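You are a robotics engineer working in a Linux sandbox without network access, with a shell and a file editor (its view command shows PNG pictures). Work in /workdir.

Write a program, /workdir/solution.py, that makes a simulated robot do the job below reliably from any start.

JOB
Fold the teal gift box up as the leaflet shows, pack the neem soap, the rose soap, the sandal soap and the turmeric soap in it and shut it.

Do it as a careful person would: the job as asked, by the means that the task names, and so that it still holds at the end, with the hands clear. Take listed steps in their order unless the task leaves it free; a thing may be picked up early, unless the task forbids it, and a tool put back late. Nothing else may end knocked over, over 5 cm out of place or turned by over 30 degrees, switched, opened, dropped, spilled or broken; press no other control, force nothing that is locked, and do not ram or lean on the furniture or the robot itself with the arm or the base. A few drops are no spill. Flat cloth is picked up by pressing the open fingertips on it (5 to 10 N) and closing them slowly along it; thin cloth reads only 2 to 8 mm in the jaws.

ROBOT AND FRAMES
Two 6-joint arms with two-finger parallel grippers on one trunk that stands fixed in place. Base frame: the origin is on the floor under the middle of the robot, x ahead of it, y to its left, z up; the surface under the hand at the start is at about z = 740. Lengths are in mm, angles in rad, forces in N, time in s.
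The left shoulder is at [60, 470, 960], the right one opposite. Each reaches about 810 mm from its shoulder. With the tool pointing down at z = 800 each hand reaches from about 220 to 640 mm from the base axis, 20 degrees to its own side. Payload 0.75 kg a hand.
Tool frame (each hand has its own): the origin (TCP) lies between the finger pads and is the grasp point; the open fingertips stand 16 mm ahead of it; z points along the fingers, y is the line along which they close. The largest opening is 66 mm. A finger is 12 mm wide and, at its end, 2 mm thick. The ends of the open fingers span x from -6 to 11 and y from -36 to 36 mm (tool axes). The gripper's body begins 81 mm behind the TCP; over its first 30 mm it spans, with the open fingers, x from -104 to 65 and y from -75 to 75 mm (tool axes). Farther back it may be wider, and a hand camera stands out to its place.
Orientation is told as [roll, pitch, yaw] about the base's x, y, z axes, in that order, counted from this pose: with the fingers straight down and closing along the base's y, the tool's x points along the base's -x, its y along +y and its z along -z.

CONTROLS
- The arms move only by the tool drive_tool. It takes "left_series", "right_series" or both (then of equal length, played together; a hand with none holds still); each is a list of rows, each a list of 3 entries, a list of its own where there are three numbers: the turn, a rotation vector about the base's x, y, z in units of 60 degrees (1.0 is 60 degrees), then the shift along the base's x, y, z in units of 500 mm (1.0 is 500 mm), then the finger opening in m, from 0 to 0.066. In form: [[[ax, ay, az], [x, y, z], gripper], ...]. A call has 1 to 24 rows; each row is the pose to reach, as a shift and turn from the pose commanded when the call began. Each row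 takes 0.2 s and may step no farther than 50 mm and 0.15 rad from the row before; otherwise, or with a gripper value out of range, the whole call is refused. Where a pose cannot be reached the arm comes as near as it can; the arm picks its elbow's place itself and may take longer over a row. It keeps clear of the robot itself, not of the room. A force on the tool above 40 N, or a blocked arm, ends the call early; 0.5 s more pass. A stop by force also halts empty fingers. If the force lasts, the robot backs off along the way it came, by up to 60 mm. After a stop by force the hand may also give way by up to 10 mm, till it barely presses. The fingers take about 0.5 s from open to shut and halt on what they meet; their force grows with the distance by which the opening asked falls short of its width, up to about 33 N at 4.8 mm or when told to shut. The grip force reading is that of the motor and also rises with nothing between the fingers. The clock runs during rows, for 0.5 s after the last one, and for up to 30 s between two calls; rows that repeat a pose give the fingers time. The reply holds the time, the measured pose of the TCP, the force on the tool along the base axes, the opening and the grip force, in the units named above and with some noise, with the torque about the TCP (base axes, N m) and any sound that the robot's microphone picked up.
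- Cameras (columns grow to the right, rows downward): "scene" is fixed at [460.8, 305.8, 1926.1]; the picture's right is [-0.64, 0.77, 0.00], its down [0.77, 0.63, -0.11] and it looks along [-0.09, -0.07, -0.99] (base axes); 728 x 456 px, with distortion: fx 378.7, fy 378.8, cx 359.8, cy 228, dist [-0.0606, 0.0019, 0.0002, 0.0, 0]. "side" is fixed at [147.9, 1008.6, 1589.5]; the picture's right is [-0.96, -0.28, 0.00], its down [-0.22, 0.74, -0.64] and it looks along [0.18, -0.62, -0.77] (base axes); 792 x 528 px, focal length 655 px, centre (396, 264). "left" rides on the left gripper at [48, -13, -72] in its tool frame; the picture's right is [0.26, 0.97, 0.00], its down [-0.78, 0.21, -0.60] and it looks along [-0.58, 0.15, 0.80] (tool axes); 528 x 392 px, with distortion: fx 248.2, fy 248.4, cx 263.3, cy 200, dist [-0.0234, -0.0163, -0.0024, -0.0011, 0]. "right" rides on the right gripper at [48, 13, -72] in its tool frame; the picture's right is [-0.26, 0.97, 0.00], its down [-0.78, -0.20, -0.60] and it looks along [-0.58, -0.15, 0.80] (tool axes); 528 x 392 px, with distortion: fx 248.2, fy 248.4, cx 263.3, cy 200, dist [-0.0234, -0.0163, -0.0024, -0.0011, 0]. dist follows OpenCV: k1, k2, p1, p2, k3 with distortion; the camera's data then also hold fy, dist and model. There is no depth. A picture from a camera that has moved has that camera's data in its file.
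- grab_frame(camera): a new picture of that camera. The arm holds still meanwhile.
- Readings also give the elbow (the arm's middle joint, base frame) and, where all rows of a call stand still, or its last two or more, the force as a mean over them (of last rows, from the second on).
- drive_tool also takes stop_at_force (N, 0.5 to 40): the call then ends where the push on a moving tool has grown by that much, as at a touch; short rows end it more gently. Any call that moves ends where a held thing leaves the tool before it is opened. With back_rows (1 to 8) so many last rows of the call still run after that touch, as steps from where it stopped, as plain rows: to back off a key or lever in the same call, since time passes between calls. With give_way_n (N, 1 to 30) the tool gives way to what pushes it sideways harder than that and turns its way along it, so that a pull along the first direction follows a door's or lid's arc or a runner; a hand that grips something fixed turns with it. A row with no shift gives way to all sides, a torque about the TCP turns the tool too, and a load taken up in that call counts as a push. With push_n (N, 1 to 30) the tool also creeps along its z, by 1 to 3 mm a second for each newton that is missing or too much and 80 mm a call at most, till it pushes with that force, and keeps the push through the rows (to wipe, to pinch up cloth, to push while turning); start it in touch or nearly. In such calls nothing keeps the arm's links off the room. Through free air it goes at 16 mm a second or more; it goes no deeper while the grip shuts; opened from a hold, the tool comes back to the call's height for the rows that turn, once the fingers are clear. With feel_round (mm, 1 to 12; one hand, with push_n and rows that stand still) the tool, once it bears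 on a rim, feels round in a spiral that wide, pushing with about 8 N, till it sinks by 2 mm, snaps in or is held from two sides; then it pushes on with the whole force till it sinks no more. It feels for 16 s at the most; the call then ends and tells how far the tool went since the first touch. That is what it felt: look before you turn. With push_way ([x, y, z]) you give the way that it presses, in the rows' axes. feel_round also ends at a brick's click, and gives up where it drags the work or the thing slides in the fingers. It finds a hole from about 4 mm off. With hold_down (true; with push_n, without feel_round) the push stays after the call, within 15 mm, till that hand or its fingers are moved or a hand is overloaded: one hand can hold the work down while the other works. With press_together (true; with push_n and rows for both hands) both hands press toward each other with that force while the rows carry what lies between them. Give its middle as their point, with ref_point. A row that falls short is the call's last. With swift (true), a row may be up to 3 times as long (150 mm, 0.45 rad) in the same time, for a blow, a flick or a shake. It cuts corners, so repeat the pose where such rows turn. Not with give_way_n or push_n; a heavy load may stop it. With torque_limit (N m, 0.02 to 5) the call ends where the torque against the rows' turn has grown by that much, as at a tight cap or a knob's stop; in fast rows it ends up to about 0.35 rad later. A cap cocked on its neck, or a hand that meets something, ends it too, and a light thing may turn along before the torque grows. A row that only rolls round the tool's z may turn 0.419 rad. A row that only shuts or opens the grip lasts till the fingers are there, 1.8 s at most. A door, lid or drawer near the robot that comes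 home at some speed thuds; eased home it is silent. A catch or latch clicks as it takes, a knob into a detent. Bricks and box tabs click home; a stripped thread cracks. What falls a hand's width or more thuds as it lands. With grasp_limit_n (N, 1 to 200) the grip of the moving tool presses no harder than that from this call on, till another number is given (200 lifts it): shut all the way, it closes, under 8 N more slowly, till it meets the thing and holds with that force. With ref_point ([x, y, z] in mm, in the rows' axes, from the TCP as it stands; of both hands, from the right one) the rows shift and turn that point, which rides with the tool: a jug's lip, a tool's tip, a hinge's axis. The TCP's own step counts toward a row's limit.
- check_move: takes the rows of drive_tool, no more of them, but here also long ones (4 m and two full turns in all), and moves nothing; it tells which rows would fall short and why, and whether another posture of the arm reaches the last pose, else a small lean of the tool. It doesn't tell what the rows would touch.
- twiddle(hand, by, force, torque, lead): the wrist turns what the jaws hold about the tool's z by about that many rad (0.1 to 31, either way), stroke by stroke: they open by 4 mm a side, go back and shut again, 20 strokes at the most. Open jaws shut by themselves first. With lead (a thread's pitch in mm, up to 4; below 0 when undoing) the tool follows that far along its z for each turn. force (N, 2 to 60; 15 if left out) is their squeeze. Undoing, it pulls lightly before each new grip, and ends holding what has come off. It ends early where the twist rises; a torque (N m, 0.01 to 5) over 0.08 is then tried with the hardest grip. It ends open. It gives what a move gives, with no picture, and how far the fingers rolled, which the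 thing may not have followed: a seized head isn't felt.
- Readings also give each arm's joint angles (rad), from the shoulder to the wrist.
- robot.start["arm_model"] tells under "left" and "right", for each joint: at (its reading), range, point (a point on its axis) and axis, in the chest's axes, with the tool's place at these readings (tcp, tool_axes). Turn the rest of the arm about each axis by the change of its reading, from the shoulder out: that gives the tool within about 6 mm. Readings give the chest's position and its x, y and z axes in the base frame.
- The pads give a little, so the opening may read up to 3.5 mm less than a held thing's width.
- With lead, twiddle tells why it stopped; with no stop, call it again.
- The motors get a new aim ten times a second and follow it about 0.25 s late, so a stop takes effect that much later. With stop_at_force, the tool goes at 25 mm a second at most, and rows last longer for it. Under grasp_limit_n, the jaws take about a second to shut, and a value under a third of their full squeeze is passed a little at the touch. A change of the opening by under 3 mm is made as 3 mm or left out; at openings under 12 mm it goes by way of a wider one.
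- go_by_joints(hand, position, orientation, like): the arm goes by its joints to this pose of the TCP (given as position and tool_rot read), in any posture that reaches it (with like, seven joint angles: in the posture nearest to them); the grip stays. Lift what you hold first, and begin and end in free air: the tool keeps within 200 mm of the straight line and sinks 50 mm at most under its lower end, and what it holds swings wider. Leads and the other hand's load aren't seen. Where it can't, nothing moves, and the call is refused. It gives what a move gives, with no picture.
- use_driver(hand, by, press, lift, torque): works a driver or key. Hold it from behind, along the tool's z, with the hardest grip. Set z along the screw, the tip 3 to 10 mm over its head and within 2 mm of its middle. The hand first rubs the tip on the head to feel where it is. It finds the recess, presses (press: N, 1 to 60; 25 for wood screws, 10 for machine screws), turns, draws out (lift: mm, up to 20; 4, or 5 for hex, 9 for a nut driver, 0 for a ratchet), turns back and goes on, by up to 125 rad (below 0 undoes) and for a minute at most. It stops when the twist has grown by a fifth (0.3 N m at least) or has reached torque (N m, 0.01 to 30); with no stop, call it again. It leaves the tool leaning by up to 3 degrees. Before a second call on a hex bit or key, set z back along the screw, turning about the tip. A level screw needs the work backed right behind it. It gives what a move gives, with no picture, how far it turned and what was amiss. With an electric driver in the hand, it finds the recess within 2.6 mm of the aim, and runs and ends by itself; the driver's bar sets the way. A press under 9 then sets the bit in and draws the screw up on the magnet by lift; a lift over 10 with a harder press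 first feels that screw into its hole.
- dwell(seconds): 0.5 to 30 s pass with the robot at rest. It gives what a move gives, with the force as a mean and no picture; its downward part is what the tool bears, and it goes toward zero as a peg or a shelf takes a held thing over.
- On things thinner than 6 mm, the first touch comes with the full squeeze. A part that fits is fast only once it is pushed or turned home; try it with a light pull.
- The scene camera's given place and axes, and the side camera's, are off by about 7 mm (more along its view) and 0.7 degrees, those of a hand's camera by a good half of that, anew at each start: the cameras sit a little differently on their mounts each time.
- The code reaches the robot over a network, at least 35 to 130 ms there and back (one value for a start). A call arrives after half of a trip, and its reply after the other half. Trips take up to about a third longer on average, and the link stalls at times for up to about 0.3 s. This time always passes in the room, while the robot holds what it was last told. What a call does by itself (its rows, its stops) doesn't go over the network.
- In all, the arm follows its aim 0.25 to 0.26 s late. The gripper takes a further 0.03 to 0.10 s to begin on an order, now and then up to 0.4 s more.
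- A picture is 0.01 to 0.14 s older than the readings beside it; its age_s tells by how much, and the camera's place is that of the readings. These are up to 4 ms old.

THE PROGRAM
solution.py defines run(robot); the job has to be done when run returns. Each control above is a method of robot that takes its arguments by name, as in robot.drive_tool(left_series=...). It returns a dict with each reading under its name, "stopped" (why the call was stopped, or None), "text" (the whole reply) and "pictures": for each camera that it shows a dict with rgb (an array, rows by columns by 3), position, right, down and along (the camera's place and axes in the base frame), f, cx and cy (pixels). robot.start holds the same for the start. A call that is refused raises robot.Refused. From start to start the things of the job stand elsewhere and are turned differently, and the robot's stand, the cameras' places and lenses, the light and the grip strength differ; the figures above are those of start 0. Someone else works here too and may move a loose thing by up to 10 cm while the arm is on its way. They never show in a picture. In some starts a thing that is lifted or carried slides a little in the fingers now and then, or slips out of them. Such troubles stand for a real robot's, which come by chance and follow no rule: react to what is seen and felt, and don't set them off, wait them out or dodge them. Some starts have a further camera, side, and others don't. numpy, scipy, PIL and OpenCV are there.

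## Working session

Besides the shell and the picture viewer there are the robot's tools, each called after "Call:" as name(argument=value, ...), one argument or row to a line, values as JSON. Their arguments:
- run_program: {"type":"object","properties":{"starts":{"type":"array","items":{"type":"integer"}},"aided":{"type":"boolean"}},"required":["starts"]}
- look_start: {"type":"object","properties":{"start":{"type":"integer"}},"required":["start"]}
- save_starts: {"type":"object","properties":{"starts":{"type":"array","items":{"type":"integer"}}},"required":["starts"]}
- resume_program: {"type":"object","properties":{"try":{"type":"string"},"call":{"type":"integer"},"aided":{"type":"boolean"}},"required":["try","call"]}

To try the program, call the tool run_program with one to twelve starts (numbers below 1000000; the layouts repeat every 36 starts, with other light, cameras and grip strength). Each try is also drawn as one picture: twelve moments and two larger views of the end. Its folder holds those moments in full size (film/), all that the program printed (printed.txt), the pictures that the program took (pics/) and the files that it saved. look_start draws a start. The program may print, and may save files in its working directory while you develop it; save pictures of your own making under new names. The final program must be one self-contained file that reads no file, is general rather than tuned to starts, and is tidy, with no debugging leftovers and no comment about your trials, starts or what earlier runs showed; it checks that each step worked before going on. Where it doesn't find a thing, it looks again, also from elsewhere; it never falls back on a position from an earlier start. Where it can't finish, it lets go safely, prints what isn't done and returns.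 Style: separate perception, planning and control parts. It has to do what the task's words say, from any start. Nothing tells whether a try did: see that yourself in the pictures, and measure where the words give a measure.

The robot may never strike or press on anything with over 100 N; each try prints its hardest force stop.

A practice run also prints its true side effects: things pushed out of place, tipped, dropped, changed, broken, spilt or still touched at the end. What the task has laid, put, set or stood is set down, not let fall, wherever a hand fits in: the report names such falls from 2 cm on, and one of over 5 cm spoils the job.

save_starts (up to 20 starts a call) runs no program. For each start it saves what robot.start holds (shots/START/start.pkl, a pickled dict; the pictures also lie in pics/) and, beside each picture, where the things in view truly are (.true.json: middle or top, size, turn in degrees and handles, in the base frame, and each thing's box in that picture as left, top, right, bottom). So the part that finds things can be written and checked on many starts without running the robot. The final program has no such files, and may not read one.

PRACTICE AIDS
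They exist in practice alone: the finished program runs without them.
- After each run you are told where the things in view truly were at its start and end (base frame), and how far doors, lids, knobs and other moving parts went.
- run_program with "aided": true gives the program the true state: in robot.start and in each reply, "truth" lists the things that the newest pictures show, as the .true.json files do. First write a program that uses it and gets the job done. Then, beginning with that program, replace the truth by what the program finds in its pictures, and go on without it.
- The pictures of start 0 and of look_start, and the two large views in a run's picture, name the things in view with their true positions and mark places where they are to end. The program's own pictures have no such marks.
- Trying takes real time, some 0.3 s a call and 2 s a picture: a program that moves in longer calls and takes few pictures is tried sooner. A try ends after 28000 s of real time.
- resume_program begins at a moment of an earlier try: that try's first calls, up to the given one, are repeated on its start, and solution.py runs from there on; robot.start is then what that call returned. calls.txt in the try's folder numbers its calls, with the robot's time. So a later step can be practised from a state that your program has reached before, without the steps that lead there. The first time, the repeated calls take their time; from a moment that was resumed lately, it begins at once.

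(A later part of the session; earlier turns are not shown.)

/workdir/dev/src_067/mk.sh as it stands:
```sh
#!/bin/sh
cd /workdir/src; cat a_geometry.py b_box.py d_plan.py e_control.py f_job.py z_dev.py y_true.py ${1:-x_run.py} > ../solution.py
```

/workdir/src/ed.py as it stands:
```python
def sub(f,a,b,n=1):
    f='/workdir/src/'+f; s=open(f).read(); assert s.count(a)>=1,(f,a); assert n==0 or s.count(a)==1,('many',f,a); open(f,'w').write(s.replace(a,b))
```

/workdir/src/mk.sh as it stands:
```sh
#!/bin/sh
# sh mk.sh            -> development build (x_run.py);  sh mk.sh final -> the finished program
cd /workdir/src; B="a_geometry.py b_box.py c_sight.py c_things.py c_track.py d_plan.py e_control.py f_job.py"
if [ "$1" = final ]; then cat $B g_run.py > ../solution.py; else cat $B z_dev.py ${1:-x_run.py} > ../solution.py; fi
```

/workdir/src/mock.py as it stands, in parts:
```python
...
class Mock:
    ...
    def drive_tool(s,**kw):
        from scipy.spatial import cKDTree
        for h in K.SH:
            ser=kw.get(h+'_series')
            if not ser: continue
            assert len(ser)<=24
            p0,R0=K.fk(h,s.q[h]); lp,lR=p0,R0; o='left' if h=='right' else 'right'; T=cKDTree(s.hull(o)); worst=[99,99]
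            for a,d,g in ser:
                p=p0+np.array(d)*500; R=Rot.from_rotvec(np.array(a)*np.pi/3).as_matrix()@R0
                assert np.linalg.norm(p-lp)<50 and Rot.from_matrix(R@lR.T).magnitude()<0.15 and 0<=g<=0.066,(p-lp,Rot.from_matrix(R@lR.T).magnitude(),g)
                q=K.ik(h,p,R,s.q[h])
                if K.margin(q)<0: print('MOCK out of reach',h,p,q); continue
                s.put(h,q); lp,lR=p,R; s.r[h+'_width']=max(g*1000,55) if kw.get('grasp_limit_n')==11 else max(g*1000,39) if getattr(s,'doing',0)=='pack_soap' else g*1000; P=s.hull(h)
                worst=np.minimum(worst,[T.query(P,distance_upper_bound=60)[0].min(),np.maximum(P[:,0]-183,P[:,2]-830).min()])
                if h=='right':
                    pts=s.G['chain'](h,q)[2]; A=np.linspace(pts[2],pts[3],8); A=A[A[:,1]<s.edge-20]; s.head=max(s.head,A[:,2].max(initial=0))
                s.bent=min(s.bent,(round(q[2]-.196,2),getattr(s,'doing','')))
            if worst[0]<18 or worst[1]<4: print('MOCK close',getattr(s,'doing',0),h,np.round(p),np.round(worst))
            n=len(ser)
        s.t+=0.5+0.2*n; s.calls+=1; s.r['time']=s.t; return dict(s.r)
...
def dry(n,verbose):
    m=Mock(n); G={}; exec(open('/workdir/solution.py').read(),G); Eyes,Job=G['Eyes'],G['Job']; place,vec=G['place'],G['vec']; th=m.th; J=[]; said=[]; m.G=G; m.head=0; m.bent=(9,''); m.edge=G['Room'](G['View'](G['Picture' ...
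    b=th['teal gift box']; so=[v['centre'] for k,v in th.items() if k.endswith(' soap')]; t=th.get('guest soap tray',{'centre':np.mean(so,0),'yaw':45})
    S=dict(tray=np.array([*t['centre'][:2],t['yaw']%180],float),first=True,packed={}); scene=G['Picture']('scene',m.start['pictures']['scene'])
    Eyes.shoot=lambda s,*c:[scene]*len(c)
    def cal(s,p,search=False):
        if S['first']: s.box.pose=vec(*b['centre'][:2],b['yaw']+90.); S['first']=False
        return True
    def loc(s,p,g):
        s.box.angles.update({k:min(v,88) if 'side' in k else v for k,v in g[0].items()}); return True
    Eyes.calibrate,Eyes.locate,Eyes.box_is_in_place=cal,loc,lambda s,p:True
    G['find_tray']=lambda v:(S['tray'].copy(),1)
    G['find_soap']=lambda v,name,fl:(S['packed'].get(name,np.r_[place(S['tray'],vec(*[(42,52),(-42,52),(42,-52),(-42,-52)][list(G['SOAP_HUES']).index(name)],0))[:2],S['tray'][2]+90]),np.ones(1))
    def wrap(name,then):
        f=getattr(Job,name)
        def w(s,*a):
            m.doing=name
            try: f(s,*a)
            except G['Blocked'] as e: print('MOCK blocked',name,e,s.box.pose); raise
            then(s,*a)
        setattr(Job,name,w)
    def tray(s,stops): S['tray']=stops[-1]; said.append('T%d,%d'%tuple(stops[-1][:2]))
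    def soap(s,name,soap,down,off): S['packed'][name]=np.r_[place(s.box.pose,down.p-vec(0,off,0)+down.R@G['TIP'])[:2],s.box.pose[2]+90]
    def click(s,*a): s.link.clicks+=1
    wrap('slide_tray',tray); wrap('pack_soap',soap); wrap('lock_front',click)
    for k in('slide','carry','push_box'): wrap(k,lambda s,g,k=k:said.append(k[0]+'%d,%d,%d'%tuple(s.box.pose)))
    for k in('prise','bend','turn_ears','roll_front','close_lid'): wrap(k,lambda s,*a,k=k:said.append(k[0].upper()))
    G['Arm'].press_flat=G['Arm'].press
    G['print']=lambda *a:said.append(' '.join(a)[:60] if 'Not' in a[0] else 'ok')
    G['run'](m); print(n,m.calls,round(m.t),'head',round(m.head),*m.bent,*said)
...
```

```bash
cd /workdir/src; python3 - <<'E'
from ed import sub
sub('mock.py',"if getattr(s,'doing',0)=='pack_soap' else g*1000;","if getattr(s,'doing',0)=='pack_soap' else max(g*1000,2);")
sub('mock.py',"    for k in('prise','bend','turn_ears'","""    def creased(s,arm,lever,angle,goal=None):
        name=[n for n in G['CREASES'] if np.allclose(G['Lever'](n,0,1).outward,lever.outward) and abs(G['Lever'](n,0,1).depth-lever.depth)<.01 and abs((G['Lever'](n,0,1).hinge-lever.hinge)@lever.outward)<.1][0]
        s.box.angles['wall top' if name=='inner wall' else name]=22 if goal is None else 40 if angle<30 else 0.56*goal; said.append('P' if goal is None else 'B')
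    wrap('prise',creased); wrap('bend',creased)
    for k in('turn_ears'""")
E
sh mk.sh final; timeout 500 python3 mock.py 3 6 19 33 2>&1 | cut -c1-250; sh mk.sh
```

```text
MOCK close close_lid right [384. -73. 852.] [11. 28.]
3 408 1079 head 1257 0.41 pack_soap T680,-200 s320,70,3 P B B c370,-50,30 P B B c350,0,90 T T c340,-60,95 P B B R c350,-10,112 P B B c340,-10,72 P B P B T490,-240 C p372,88,72 T560,-85 ok
MOCK close close_lid right [410. -24. 853.] [11. 88.]
6 408 1062 head 1247 0.42 pack_soap T600,-260 s330,70,0 P B B c370,-50,30 P B B c350,0,90 T T c340,-60,95 P B B R c350,-10,112 P B B c340,-10,72 P B P B T500,-260 c350,20,90 C p350,104,90 T382,-133 ok
MOCK close close_lid right [417. -22. 853.] [12. 99.]
19 404 1065 head 1202 0.42 pack_soap T500,-360 s340,40,-30 P B B c370,-50,25 P B B c350,0,90 T T c340,-60,95 P B B R c350,-10,112 P B B c340,-10,72 P B P B c350,10,100 C T402,-268 ok
MOCK close close_lid right [406. -10. 853.] [11. 70.]
33 425 1134 head 1247 0.35 carry T680,-200 s340,80,4 P B B c370,-50,30 P B B c350,0,90 T T c340,-60,95 P B B R c350,-10,112 P B B c340,-10,72 P B P B c310,0,90 T460,-200 c350,40,85 C p359,153,85 T375,-87 ok
```

Call:
run_program(
  starts=[33,3,6,19,10,1],
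  aided=true,
)

```text
start 33: the program ran to its end; ended at 1095 s after 571 calls; force stops 3, the hardest at 40 N; side effects: soap dish was pushed out of place; gift box is still touched; gift box back is still touched; picture: runs/079_start33/film.png
truly, at the start (base frame, mm): teal gift box middle [409.0, 319.0, 741.0], turned -86.0 degrees; neem soap middle [429.0, -127.0, 754.0], turned -174.0 degrees; teal gift box inside top [411.0, 319.0, 743.0], turned -86.0 degrees; rose soap middle [425.0, -43.0, 754.0], turned -179.0 degrees; sandal soap middle [325.0, -132.0, 754.0], turned 179.0 degrees; turmeric soap middle [321.0, -48.0, 754.0], turned -175.0 degrees; teal gift box front wall middle [318.0, 313.0, 741.0], turned to -0.0 degrees (shut 90.0, open 0.0); teal gift box left side middle [401.0, 445.0, 741.0], turned to 0.0 degrees (shut 90.0, open 0.0); teal gift box wall top middle [291.0, 312.0, 741.0], turned to -0.0 degrees (shut 90.0, open 0.0); teal gift box back wall middle [500.0, 325.0, 741.0], turned to -0.0 degrees (shut 90.0, open 0.0); teal gift box left front ear middle [308.0, 438.0, 741.0], turned to -0.0 degrees (shut 90.0, open 0.0); teal gift box inner wall middle [264.0, 310.0, 741.0], turned to -0.0 degrees (shut 90.0, open 0.0); teal gift box left back ear middle [491.0, 450.0, 741.0], turned to 0.0 degrees (shut 90.0, open 0.0); teal gift box right side middle [417.0, 194.0, 741.0], turned to 0.0 degrees (shut 90.0, open 0.0); teal gift box right front ear middle [325.0, 188.0, 741.0], turned to -0.0 degrees (shut 90.0, open 0.0); teal gift box right back ear middle [507.0, 200.0, 741.0], turned to 0.0 degrees (shut 90.0, open 0.0)
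truly, at the end (base frame, mm): teal gift box middle [249.0, 422.0, 1020.0], turned -80.0 degrees; neem soap middle [734.0, -244.0, 754.0], turned -175.0 degrees; teal gift box inside top [250.0, 421.0, 1023.0], turned -80.0 degrees; rose soap middle [731.0, -160.0, 754.0], turned -180.0 degrees; sandal soap middle [630.0, -248.0, 754.0], turned 178.0 degrees; turmeric soap middle [627.0, -164.0, 754.0], turned -176.0 degrees; teal gift box back wall middle [319.0, 420.0, 1078.0], turned to -2.1 degrees (shut 90.0, open 0.0); teal gift box right back ear middle [296.0, 339.0, 1063.0], turned to 84.9 degrees (shut 90.0, open 0.0); teal gift box left back ear middle [270.0, 486.0, 1099.0], turned to 86.1 degrees (shut 90.0, open 0.0); teal gift box right side middle [252.0, 315.0, 1013.0], turned to 84.9 degrees (shut 90.0, open 0.0); teal gift box left side middle [217.0, 514.0, 1062.0], turned to 85.3 degrees (shut 90.0, open 0.0); teal gift box lid middle [387.0, 419.0, 1130.0], turned to -0.3 degrees (shut 90.0, open 0.0); teal gift box front wall middle [175.0, 418.0, 981.0], turned to 49.5 degrees (shut 90.0, open 0.0); teal gift box right front ear middle [194.0, 344.0, 979.0], turned to 82.9 degrees (shut 90.0, open 0.0); teal gift box inner wall middle [143.0, 406.0, 1009.0], turned to 67.5 degrees (shut 90.0, open 0.0); teal gift box left front ear middle [170.0, 487.0, 1015.0], turned to 85.3 degrees (shut 90.0, open 0.0)
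truly, parts that move: teal gift box front wall turns from 90 (shut) to 0 (open) degrees: -0 at the start, -0.3 to 90.4 on the way, 49.5 at the end; teal gift box left side turns from 90 (shut) to 0 (open) degrees: 0 at the start, 0 to 144.3 on the way, 85.3 at the end; teal gift box wall top turns from 90 (shut) to 0 (open) degrees: -0 at the start, -0.1 to 20.7 on the way, 6.1 at the end; teal gift box back wall turns from 90 (shut) to 0 (open) degrees: -0 at the start, -4.4 to 19.5 on the way, -2.1 at the end; teal gift box left front ear turns from 90 (shut) to 0 (open) degrees: -0 at the start, -22.7 to 151.6 on the way, 85.3 at the end; teal gift box inner wall turns from 90 (shut) to 0 (open) degrees: -0 at the start, -0 to 139.7 on the way, 67.5 at the end; teal gift box left back ear turns from 90 (shut) to 0 (open) degrees: 0 at the start, -22.7 to 152.5 on the way, 86.1 at the end; teal gift box right side turns from 90 (shut) to 0 (open) degrees: 0 at the start, 0 to 144.7 on the way, 84.9 at the end
UNFINISHED locking the front wall the box is not to be seen

start 3: the program ran to its end; ended at 1043 s after 535 calls; force stops 3, the hardest at 40 N; side effects: soap dish was pushed out of place; gift box left dust is still touched; picture: runs/079_start3/film.png
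truly, at the start (base frame, mm): teal gift box middle [389.0, 271.0, 741.0], turned -87.0 degrees; neem soap middle [533.0, -25.0, 754.0], turned -24.0 degrees; teal gift box inside top [390.0, 271.0, 743.0], turned -87.0 degrees; rose soap middle [495.0, -100.0, 754.0], turned -29.0 degrees; sandal soap middle [626.0, -71.0, 754.0], turned -31.0 degrees; turmeric soap middle [588.0, -146.0, 754.0], turned -25.0 degrees; teal gift box right front ear middle [303.0, 140.0, 741.0], turned to -0.0 degrees (shut 90.0, open 0.0); teal gift box front wall middle [298.0, 266.0, 741.0], turned to -0.0 degrees (shut 90.0, open 0.0); teal gift box right side middle [395.0, 145.0, 741.0], turned to 0.0 degrees (shut 90.0, open 0.0); teal gift box wall top middle [271.0, 264.0, 741.0], turned to -0.0 degrees (shut 90.0, open 0.0); teal gift box inner wall middle [244.0, 263.0, 741.0], turned to -0.0 degrees (shut 90.0, open 0.0); teal gift box right back ear middle [485.0, 150.0, 741.0], turned to 0.0 degrees (shut 90.0, open 0.0); teal gift box back wall middle [479.0, 275.0, 741.0], turned to -0.0 degrees (shut 90.0, open 0.0); teal gift box left front ear middle [290.0, 391.0, 741.0], turned to -0.0 degrees (shut 90.0, open 0.0); teal gift box left side middle [382.0, 396.0, 741.0], turned to 0.0 degrees (shut 90.0, open 0.0); teal gift box right lid wing middle [573.0, 165.0, 741.0], turned to 0.0 degrees (shut 90.0, open 0.0)
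truly, at the end (base frame, mm): teal gift box middle [305.0, -48.0, 743.0], turned 2.0 degrees; neem soap middle [657.0, -141.0, 754.0], turned -26.0 degrees; teal gift box inside top [305.0, -46.0, 745.0], turned 2.0 degrees; rose soap middle [616.0, -214.0, 754.0], turned -31.0 degrees; sandal soap middle [748.0, -190.0, 754.0], turned -33.0 degrees; turmeric soap middle [708.0, -264.0, 754.0], turned -27.0 degrees; teal gift box inner wall middle [307.0, -139.0, 804.0], turned to 66.7 degrees (shut 90.0, open 0.0); teal gift box wall top middle [308.0, -150.0, 781.0], turned to 13.0 degrees (shut 90.0, open 0.0); teal gift box right front ear middle [380.0, -110.0, 770.0], turned to 85.0 degrees (shut 90.0, open 0.0); teal gift box front wall middle [307.0, -131.0, 762.0], turned to 42.8 degrees (shut 90.0, open 0.0); guest soap tray middle [682.0, -202.0, 747.0], turned -119.0 degrees; teal gift box lid flap middle [297.0, 206.0, 779.0], turned to 0.1 degrees (shut 90.0, open 0.0); teal gift box right side middle [407.0, -44.0, 767.0], turned to 87.4 degrees (shut 90.0, open 0.0); teal gift box left front ear middle [232.0, -114.0, 772.0], turned to 86.7 degrees (shut 90.0, open 0.0); teal gift box lid middle [299.0, 126.0, 763.0], turned to -1.0 degrees (shut 90.0, open 0.0); teal gift box left lid wing middle [184.0, 126.0, 764.0], turned to -0.2 degrees (shut 90.0, open 0.0)
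truly, parts that move: teal gift box right front ear turns from 90 (shut) to 0 (open) degrees: -0 at the start, -27.9 to 148.5 on the way, 85 at the end; teal gift box front wall turns from 90 (shut) to 0 (open) degrees: -0 at the start, -0.8 to 90.8 on the way, 42.8 at the end; teal gift box right side turns from 90 (shut) to 0 (open) degrees: 0 at the start, 0 to 146.6 on the way, 87.4 at the end; teal gift box wall top turns from 90 (shut) to 0 (open) degrees: -0 at the start, -0.1 to 31.2 on the way, 13 at the end; teal gift box inner wall turns from 90 (shut) to 0 (open) degrees: -0 at the start, -0 to 127.6 on the way, 66.7 at the end; teal gift box right back ear turns from 90 (shut) to 0 (open) degrees: 0 at the start, -27.9 to 149 on the way, 84.5 at the end; teal gift box back wall turns from 90 (shut) to 0 (open) degrees: -0 at the start, -2.1 to 25.1 on the way, 13.4 at the end; teal gift box left front ear turns from 90 (shut) to 0 (open) degrees: -0 at the start, -17.7 to 151.8 on the way, 86.7 at the end
UNFINISHED locking the front wall the inner wall does not lock

start 6: the program ran to its end; ended at 1271 s after 652 calls; force stops 1, the hardest at 40 N; side effects: none; picture: runs/079_start6/film.png
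truly, at the start (base frame, mm): teal gift box middle [270.0, 233.0, 741.0], turned -90.0 degrees; neem soap middle [317.0, -147.0, 754.0], turned 54.0 degrees; teal gift box inside top [272.0, 233.0, 743.0], turned -90.0 degrees; rose soap middle [382.0, -199.0, 754.0], turned 49.0 degrees; sandal soap middle [381.0, -66.0, 754.0], turned 47.0 degrees; turmeric soap middle [447.0, -118.0, 754.0], turned 53.0 degrees; teal gift box right back ear middle [360.0, 107.0, 741.0], turned to 0.0 degrees (shut 90.0, open 0.0); guest soap tray middle [382.0, -133.0, 747.0], turned -39.0 degrees; teal gift box right side middle [270.0, 107.0, 741.0], turned to 0.0 degrees (shut 90.0, open 0.0); teal gift box back wall middle [361.0, 232.0, 741.0], turned to -0.0 degrees (shut 90.0, open 0.0); teal gift box right lid wing middle [449.0, 117.0, 741.0], turned to 0.0 degrees (shut 90.0, open 0.0); teal gift box lid middle [446.0, 232.0, 741.0], turned to -0.0 degrees (shut 90.0, open 0.0); teal gift box right front ear middle [177.0, 108.0, 741.0], turned to -0.0 degrees (shut 90.0, open 0.0); teal gift box front wall middle [179.0, 233.0, 741.0], turned to -0.0 degrees (shut 90.0, open 0.0); teal gift box wall top middle [152.0, 233.0, 741.0], turned to -0.0 degrees (shut 90.0, open 0.0); teal gift box left back ear middle [361.0, 358.0, 741.0], turned to 0.0 degrees (shut 90.0, open 0.0)
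truly, at the end (base frame, mm): teal gift box middle [351.0, 115.0, 741.0], turned -1.0 degrees; neem soap middle [309.0, 97.0, 753.0], turned -3.0 degrees; teal gift box inside top [351.0, 117.0, 743.0], turned -1.0 degrees; rose soap middle [384.0, 94.0, 753.0], turned 177.0 degrees; sandal soap middle [307.0, 150.0, 753.0], turned 178.0 degrees; turmeric soap middle [389.0, 146.0, 753.0], turned 180.0 degrees; guest soap tray middle [380.0, -137.0, 747.0], turned -39.0 degrees; teal gift box left back ear middle [277.0, 181.0, 766.0], turned to 89.4 degrees (shut 90.0, open 0.0); teal gift box back wall middle [352.0, 183.0, 766.0], turned to 87.4 degrees (shut 90.0, open 0.0); teal gift box lid middle [351.0, 123.0, 789.0], turned to 93.0 degrees (shut 90.0, open 0.0); teal gift box left lid wing middle [253.0, 122.0, 771.0], turned to 87.7 degrees (shut 90.0, open 0.0); teal gift box right back ear middle [427.0, 177.0, 766.0], turned to 89.4 degrees (shut 90.0, open 0.0); teal gift box left side middle [249.0, 118.0, 766.0], turned to 89.5 degrees (shut 90.0, open 0.0); box leaflet middle [520.0, 665.0, 873.0], turned -90.0 degrees
truly, parts that move: teal gift box right back ear turns from 90 (shut) to 0 (open) degrees: 0 at the start, -16.4 to 148.3 on the way, 89.4 at the end; teal gift box right side turns from 90 (shut) to 0 (open) degrees: 0 at the start, 0 to 142 on the way, 89.8 at the end; teal gift box back wall turns from 90 (shut) to 0 (open) degrees: -0 at the start, -0.7 to 89.4 on the way, 87.4 at the end; teal gift box right lid wing turns from 90 (shut) to 0 (open) degrees: 0 at the start, 0 to 151.4 on the way, 87.8 at the end; teal gift box lid turns from 90 (shut) to 0 (open) degrees: -0 at the start, -0.3 to 93 on the way, 93 at the end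; teal gift box right front ear turns from 90 (shut) to 0 (open) degrees: -0 at the start, -16.4 to 147.4 on the way, 89.6 at the end; teal gift box front wall turns from 90 (shut) to 0 (open) degrees: -0 at the start, -1.4 to 90.6 on the way, 89.4 at the end; teal gift box wall top turns from 90 (shut) to 0 (open) degrees: -0 at the start, -0.1 to 108.7 on the way, 93.1 at the end
DONE 652 1270.8

start 19: the program ran to its end; ended at 407 s after 212 calls; force stops 2, the hardest at 40 N; side effects: soap dish was pushed out of place; picture: runs/079_start19/film.png
truly, at the start (base frame, mm): teal gift box middle [275.0, 112.0, 741.0], turned -120.0 degrees; neem soap middle [422.0, -205.0, 754.0], turned -65.0 degrees; teal gift box inside top [276.0, 111.0, 743.0], turned -120.0 degrees; rose soap middle [344.0, -236.0, 754.0], turned -70.0 degrees; sandal soap middle [461.0, -301.0, 754.0], turned -72.0 degrees; turmeric soap middle [383.0, -332.0, 754.0], turned -66.0 degrees; teal gift box back wall middle [353.0, 66.0, 741.0], turned to -0.0 degrees (shut 90.0, open 0.0); teal gift box lid middle [427.0, 23.0, 741.0], turned to -0.0 degrees (shut 90.0, open 0.0); teal gift box right back ear middle [290.0, -42.0, 741.0], turned to 0.0 degrees (shut 90.0, open 0.0); teal gift box left back ear middle [416.0, 175.0, 741.0], turned to 0.0 degrees (shut 90.0, open 0.0); teal gift box right lid wing middle [372.0, -78.0, 741.0], turned to 0.0 degrees (shut 90.0, open 0.0); teal gift box left lid wing middle [488.0, 121.0, 741.0], turned to 0.0 degrees (shut 90.0, open 0.0); teal gift box right side middle [212.0, 3.0, 741.0], turned to 0.0 degrees (shut 90.0, open 0.0); teal gift box left side middle [338.0, 220.0, 741.0], turned to 0.0 degrees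 (shut 90.0, open 0.0); teal gift box lid flap middle [497.0, -18.0, 741.0], turned to 0.0 degrees (shut 90.0, open 0.0); teal gift box front wall middle [197.0, 158.0, 741.0], turned to -0.0 degrees (shut 90.0, open 0.0)
truly, at the end (base frame, mm): teal gift box middle [358.0, -24.0, 742.0], turned 4.0 degrees; neem soap middle [475.0, -286.0, 754.0], turned -66.0 degrees; teal gift box inside top [358.0, -22.0, 743.0], turned 4.0 degrees; rose soap middle [397.0, -317.0, 754.0], turned -71.0 degrees; sandal soap middle [513.0, -383.0, 754.0], turned -73.0 degrees; turmeric soap middle [435.0, -414.0, 754.0], turned -67.0 degrees; guest soap tray middle [455.0, -350.0, 747.0], turned -159.0 degrees; teal gift box inner wall middle [368.0, -168.0, 742.0], turned to -0.0 degrees (shut 90.0, open 0.0); teal gift box right front ear middle [473.0, -108.0, 765.0], turned to -4.1 degrees (shut 90.0, open 0.0); teal gift box wall top middle [366.0, -142.0, 742.0], turned to -0.0 degrees (shut 90.0, open 0.0); teal gift box front wall middle [364.0, -114.0, 742.0], turned to 0.1 degrees (shut 90.0, open 0.0); teal gift box lid flap middle [339.0, 233.0, 741.0], turned to 0.0 degrees (shut 90.0, open 0.0); teal gift box left front ear middle [256.0, -124.0, 764.0], turned to -0.9 degrees (shut 90.0, open 0.0); box leaflet middle [527.0, 576.0, 873.0], turned -92.0 degrees; teal gift box right side middle [464.0, -16.0, 765.0], turned to 78.7 degrees (shut 90.0, open 0.0); teal gift box left lid wing middle [230.0, 146.0, 742.0], turned to 0.0 degrees (shut 90.0, open 0.0)
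truly, parts that move: teal gift box back wall turns from 90 (shut) to 0 (open) degrees: -0 at the start, -0 to 0.6 on the way, -0 at the end; teal gift box lid turns from 90 (shut) to 0 (open) degrees: -0 at the start, -0 to 0.2 on the way, 0 at the end; teal gift box right back ear turns from 90 (shut) to 0 (open) degrees: 0 at the start, -20.5 to 0.3 on the way, -4.1 at the end; teal gift box left back ear turns from 90 (shut) to 0 (open) degrees: 0 at the start, -1 to 0 on the way, -0.9 at the end; teal gift box right lid wing turns from 90 (shut) to 0 (open) degrees: 0 at the start, 0 to 0 on the way, 0 at the end; teal gift box left lid wing turns from 90 (shut) to 0 (open) degrees: 0 at the start, 0 to 0 on the way, 0 at the end; teal gift box right side turns from 90 (shut) to 0 (open) degrees: 0 at the start, 0 to 144.5 on the way, 78.7 at the end; teal gift box left side turns from 90 (shut) to 0 (open) degrees: 0 at the start, 0 to 131.9 on the way, 73.2 at the end
UNFINISHED folding the ears in no hand can move the box

start 10: the program ran to its end; ended at 985 s after 488 calls; force stops 4, the hardest at 40 N; side effects: soap dish was pushed out of place; gift box is still touched; gift box back is still touched; picture: runs/079_start10/film.png
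truly, at the start (base frame, mm): teal gift box middle [274.0, 34.0, 741.0], turned -83.0 degrees; neem soap middle [314.0, -264.0, 754.0], turned 48.0 degrees; teal gift box inside top [275.0, 34.0, 743.0], turned -83.0 degrees; rose soap middle [373.0, -323.0, 754.0], turned 43.0 degrees; sandal soap middle [387.0, -190.0, 754.0], turned 41.0 degrees; turmeric soap middle [446.0, -249.0, 754.0], turned 47.0 degrees; teal gift box back wall middle [364.0, 46.0, 741.0], turned to -0.0 degrees (shut 90.0, open 0.0); teal gift box right side middle [289.0, -91.0, 741.0], turned to 0.0 degrees (shut 90.0, open 0.0); teal gift box right back ear middle [379.0, -79.0, 741.0], turned to 0.0 degrees (shut 90.0, open 0.0); teal gift box front wall middle [183.0, 23.0, 741.0], turned to -0.0 degrees (shut 90.0, open 0.0); teal gift box right front ear middle [198.0, -102.0, 741.0], turned to -0.0 degrees (shut 90.0, open 0.0); teal gift box wall top middle [156.0, 19.0, 741.0], turned to -0.0 degrees (shut 90.0, open 0.0); teal gift box lid middle [448.0, 56.0, 741.0], turned to -0.0 degrees (shut 90.0, open 0.0); teal gift box left side middle [258.0, 159.0, 741.0], turned to 0.0 degrees (shut 90.0, open 0.0); teal gift box inner wall middle [130.0, 16.0, 741.0], turned to -0.0 degrees (shut 90.0, open 0.0); teal gift box right lid wing middle [466.0, -57.0, 741.0], turned to 0.0 degrees (shut 90.0, open 0.0)
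truly, at the end (base frame, mm): teal gift box middle [259.0, 421.0, 1020.0], turned -82.0 degrees; neem soap middle [371.0, -379.0, 754.0], turned 48.0 degrees; teal gift box inside top [259.0, 421.0, 1022.0], turned -82.0 degrees; rose soap middle [431.0, -438.0, 754.0], turned 43.0 degrees; sandal soap middle [444.0, -305.0, 754.0], turned 41.0 degrees; turmeric soap middle [504.0, -364.0, 754.0], turned 47.0 degrees; teal gift box back wall middle [327.0, 417.0, 1079.0], turned to -3.7 degrees (shut 90.0, open 0.0); teal gift box right back ear middle [300.0, 337.0, 1064.0], turned to 85.1 degrees (shut 90.0, open 0.0); teal gift box left back ear middle [280.0, 486.0, 1100.0], turned to 85.6 degrees (shut 90.0, open 0.0); teal gift box right side middle [257.0, 315.0, 1013.0], turned to 84.3 degrees (shut 90.0, open 0.0); teal gift box left side middle [229.0, 516.0, 1061.0], turned to 83.3 degrees (shut 90.0, open 0.0); teal gift box lid middle [395.0, 413.0, 1131.0], turned to -0.4 degrees (shut 90.0, open 0.0); teal gift box right front ear middle [202.0, 346.0, 978.0], turned to 84.3 degrees (shut 90.0, open 0.0); teal gift box front wall middle [185.0, 421.0, 978.0], turned to 50.5 degrees (shut 90.0, open 0.0); teal gift box inner wall middle [153.0, 410.0, 1006.0], turned to 68.3 degrees (shut 90.0, open 0.0); teal gift box left front ear middle [182.0, 491.0, 1013.0], turned to 85.7 degrees (shut 90.0, open 0.0)
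truly, parts that move: teal gift box back wall turns from 90 (shut) to 0 (open) degrees: -0 at the start, -6.1 to 24.6 on the way, -3.7 at the end; teal gift box right side turns from 90 (shut) to 0 (open) degrees: 0 at the start, 0 to 143.4 on the way, 84.3 at the end; teal gift box right back ear turns from 90 (shut) to 0 (open) degrees: 0 at the start, -20.2 to 149.3 on the way, 85.1 at the end; teal gift box front wall turns from 90 (shut) to 0 (open) degrees: -0 at the start, -2.8 to 91.5 on the way, 50.5 at the end; teal gift box right front ear turns from 90 (shut) to 0 (open) degrees: -0 at the start, -20.2 to 148.1 on the way, 84.3 at the end; teal gift box wall top turns from 90 (shut) to 0 (open) degrees: -0 at the start, -0.2 to 22.1 on the way, 6.9 at the end; teal gift box lid turns from 90 (shut) to 0 (open) degrees: -0 at the start, -0.8 to 9.4 on the way, -0.4 at the end; teal gift box left side turns from 90 (shut) to 0 (open) degrees: 0 at the start, 0 to 141 on the way, 83.3 at the end
UNFINISHED locking the front wall the box is not to be seen

start 1: the program ran to its end; ended at 1316 s after 711 calls; force stops 1, the hardest at 40 N; side effects: soap dish was pushed out of place; picture: runs/079_start1/film.png
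truly, at the start (base frame, mm): teal gift box middle [298.0, 138.0, 741.0], turned -88.0 degrees; neem soap middle [380.0, -218.0, 754.0], turned 73.0 degrees; teal gift box inside top [300.0, 138.0, 743.0], turned -88.0 degrees; rose soap middle [459.0, -246.0, 754.0], turned 68.0 degrees; sandal soap middle [415.0, -120.0, 754.0], turned 66.0 degrees; turmeric soap middle [494.0, -148.0, 754.0], turned 72.0 degrees; teal gift box back wall middle [389.0, 142.0, 741.0], turned to -0.0 degrees (shut 90.0, open 0.0); teal gift box right side middle [304.0, 13.0, 741.0], turned to 0.0 degrees (shut 90.0, open 0.0); teal gift box right back ear middle [394.0, 17.0, 741.0], turned to 0.0 degrees (shut 90.0, open 0.0); teal gift box front wall middle [208.0, 135.0, 741.0], turned to -0.0 degrees (shut 90.0, open 0.0); guest soap tray middle [437.0, -183.0, 747.0], turned -20.0 degrees; teal gift box lid middle [474.0, 146.0, 741.0], turned to -0.0 degrees (shut 90.0, open 0.0); teal gift box left side middle [293.0, 264.0, 741.0], turned to 0.0 degrees (shut 90.0, open 0.0); teal gift box wall top middle [180.0, 133.0, 741.0], turned to -0.0 degrees (shut 90.0, open 0.0); teal gift box left back ear middle [383.0, 268.0, 741.0], turned to 0.0 degrees (shut 90.0, open 0.0); teal gift box right front ear middle [211.0, 9.0, 741.0], turned to -0.0 degrees (shut 90.0, open 0.0)
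truly, at the end (base frame, mm): teal gift box middle [337.0, -31.0, 741.0], turned -19.0 degrees; neem soap middle [294.0, -32.0, 753.0], turned -19.0 degrees; teal gift box inside top [338.0, -29.0, 743.0], turned -19.0 degrees; rose soap middle [370.0, -57.0, 753.0], turned 162.0 degrees; sandal soap middle [309.0, 16.0, 753.0], turned 161.0 degrees; turmeric soap middle [559.0, -256.0, 754.0], turned 72.0 degrees; guest soap tray middle [501.0, -290.0, 747.0], turned -20.0 degrees; teal gift box right front ear middle [385.0, -114.0, 765.0], turned to 89.6 degrees (shut 90.0, open 0.0); teal gift box wall top middle [317.0, -91.0, 789.0], turned to 91.2 degrees (shut 90.0, open 0.0); teal gift box right side middle [433.0, -63.0, 766.0], turned to 90.8 degrees (shut 90.0, open 0.0); teal gift box front wall middle [316.0, -94.0, 766.0], turned to 89.4 degrees (shut 90.0, open 0.0); teal gift box inner wall middle [318.0, -87.0, 766.0], turned to 87.9 degrees (shut 90.0, open 0.0); teal gift box left lid wing middle [292.0, 173.0, 756.0], turned to 54.3 degrees (shut 90.0, open 0.0); teal gift box lid flap middle [417.0, 208.0, 755.0], turned to 44.3 degrees (shut 90.0, open 0.0); teal gift box left front ear middle [249.0, -68.0, 765.0], turned to 89.6 degrees (shut 90.0, open 0.0); teal gift box right back ear middle [429.0, 8.0, 765.0], turned to 83.9 degrees (shut 90.0, open 0.0)
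truly, parts that move: teal gift box back wall turns from 90 (shut) to 0 (open) degrees: -0 at the start, -0.5 to 0.6 on the way, 0 at the end; teal gift box right side turns from 90 (shut) to 0 (open) degrees: 0 at the start, 0 to 148.3 on the way, 90.8 at the end; teal gift box right back ear turns from 90 (shut) to 0 (open) degrees: 0 at the start, -34.6 to 147.3 on the way, 83.9 at the end; teal gift box front wall turns from 90 (shut) to 0 (open) degrees: -0 at the start, -3.9 to 90.6 on the way, 89.4 at the end; teal gift box lid turns from 90 (shut) to 0 (open) degrees: -0 at the start, -0.1 to 0.3 on the way, 0 at the end; teal gift box left side turns from 90 (shut) to 0 (open) degrees: 0 at the start, 0 to 142.2 on the way, 90.4 at the end; teal gift box wall top turns from 90 (shut) to 0 (open) degrees: -0 at the start, -0.2 to 107.9 on the way, 91.2 at the end; teal gift box left back ear turns from 90 (shut) to 0 (open) degrees: 0 at the start, -17.1 to 151.3 on the way, 85.2 at the end
UNFINISHED packing the soaps the turmeric soap is not in the box
```

```bash
cd /workdir; ls runs | tail -12; wc -l src/*.py
```

```text
073_start5
074_start10
075_start10
076_start10
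077_start10
078_start10
079_start1
079_start10
079_start19
079_start3
079_start33
079_start6
   189 src/a_geometry.py
    72 src/b_box.py
   273 src/c_sight.py
    92 src/c_things.py
   101 src/c_track.py
   398 src/d_plan.py
   204 src/e_control.py
     2 src/ed.py
   499 src/f_job.py
    12 src/g_run.py
    76 src/mock.py
     3 src/x_run.py
   130 src/z_dev.py
  2051 total
```

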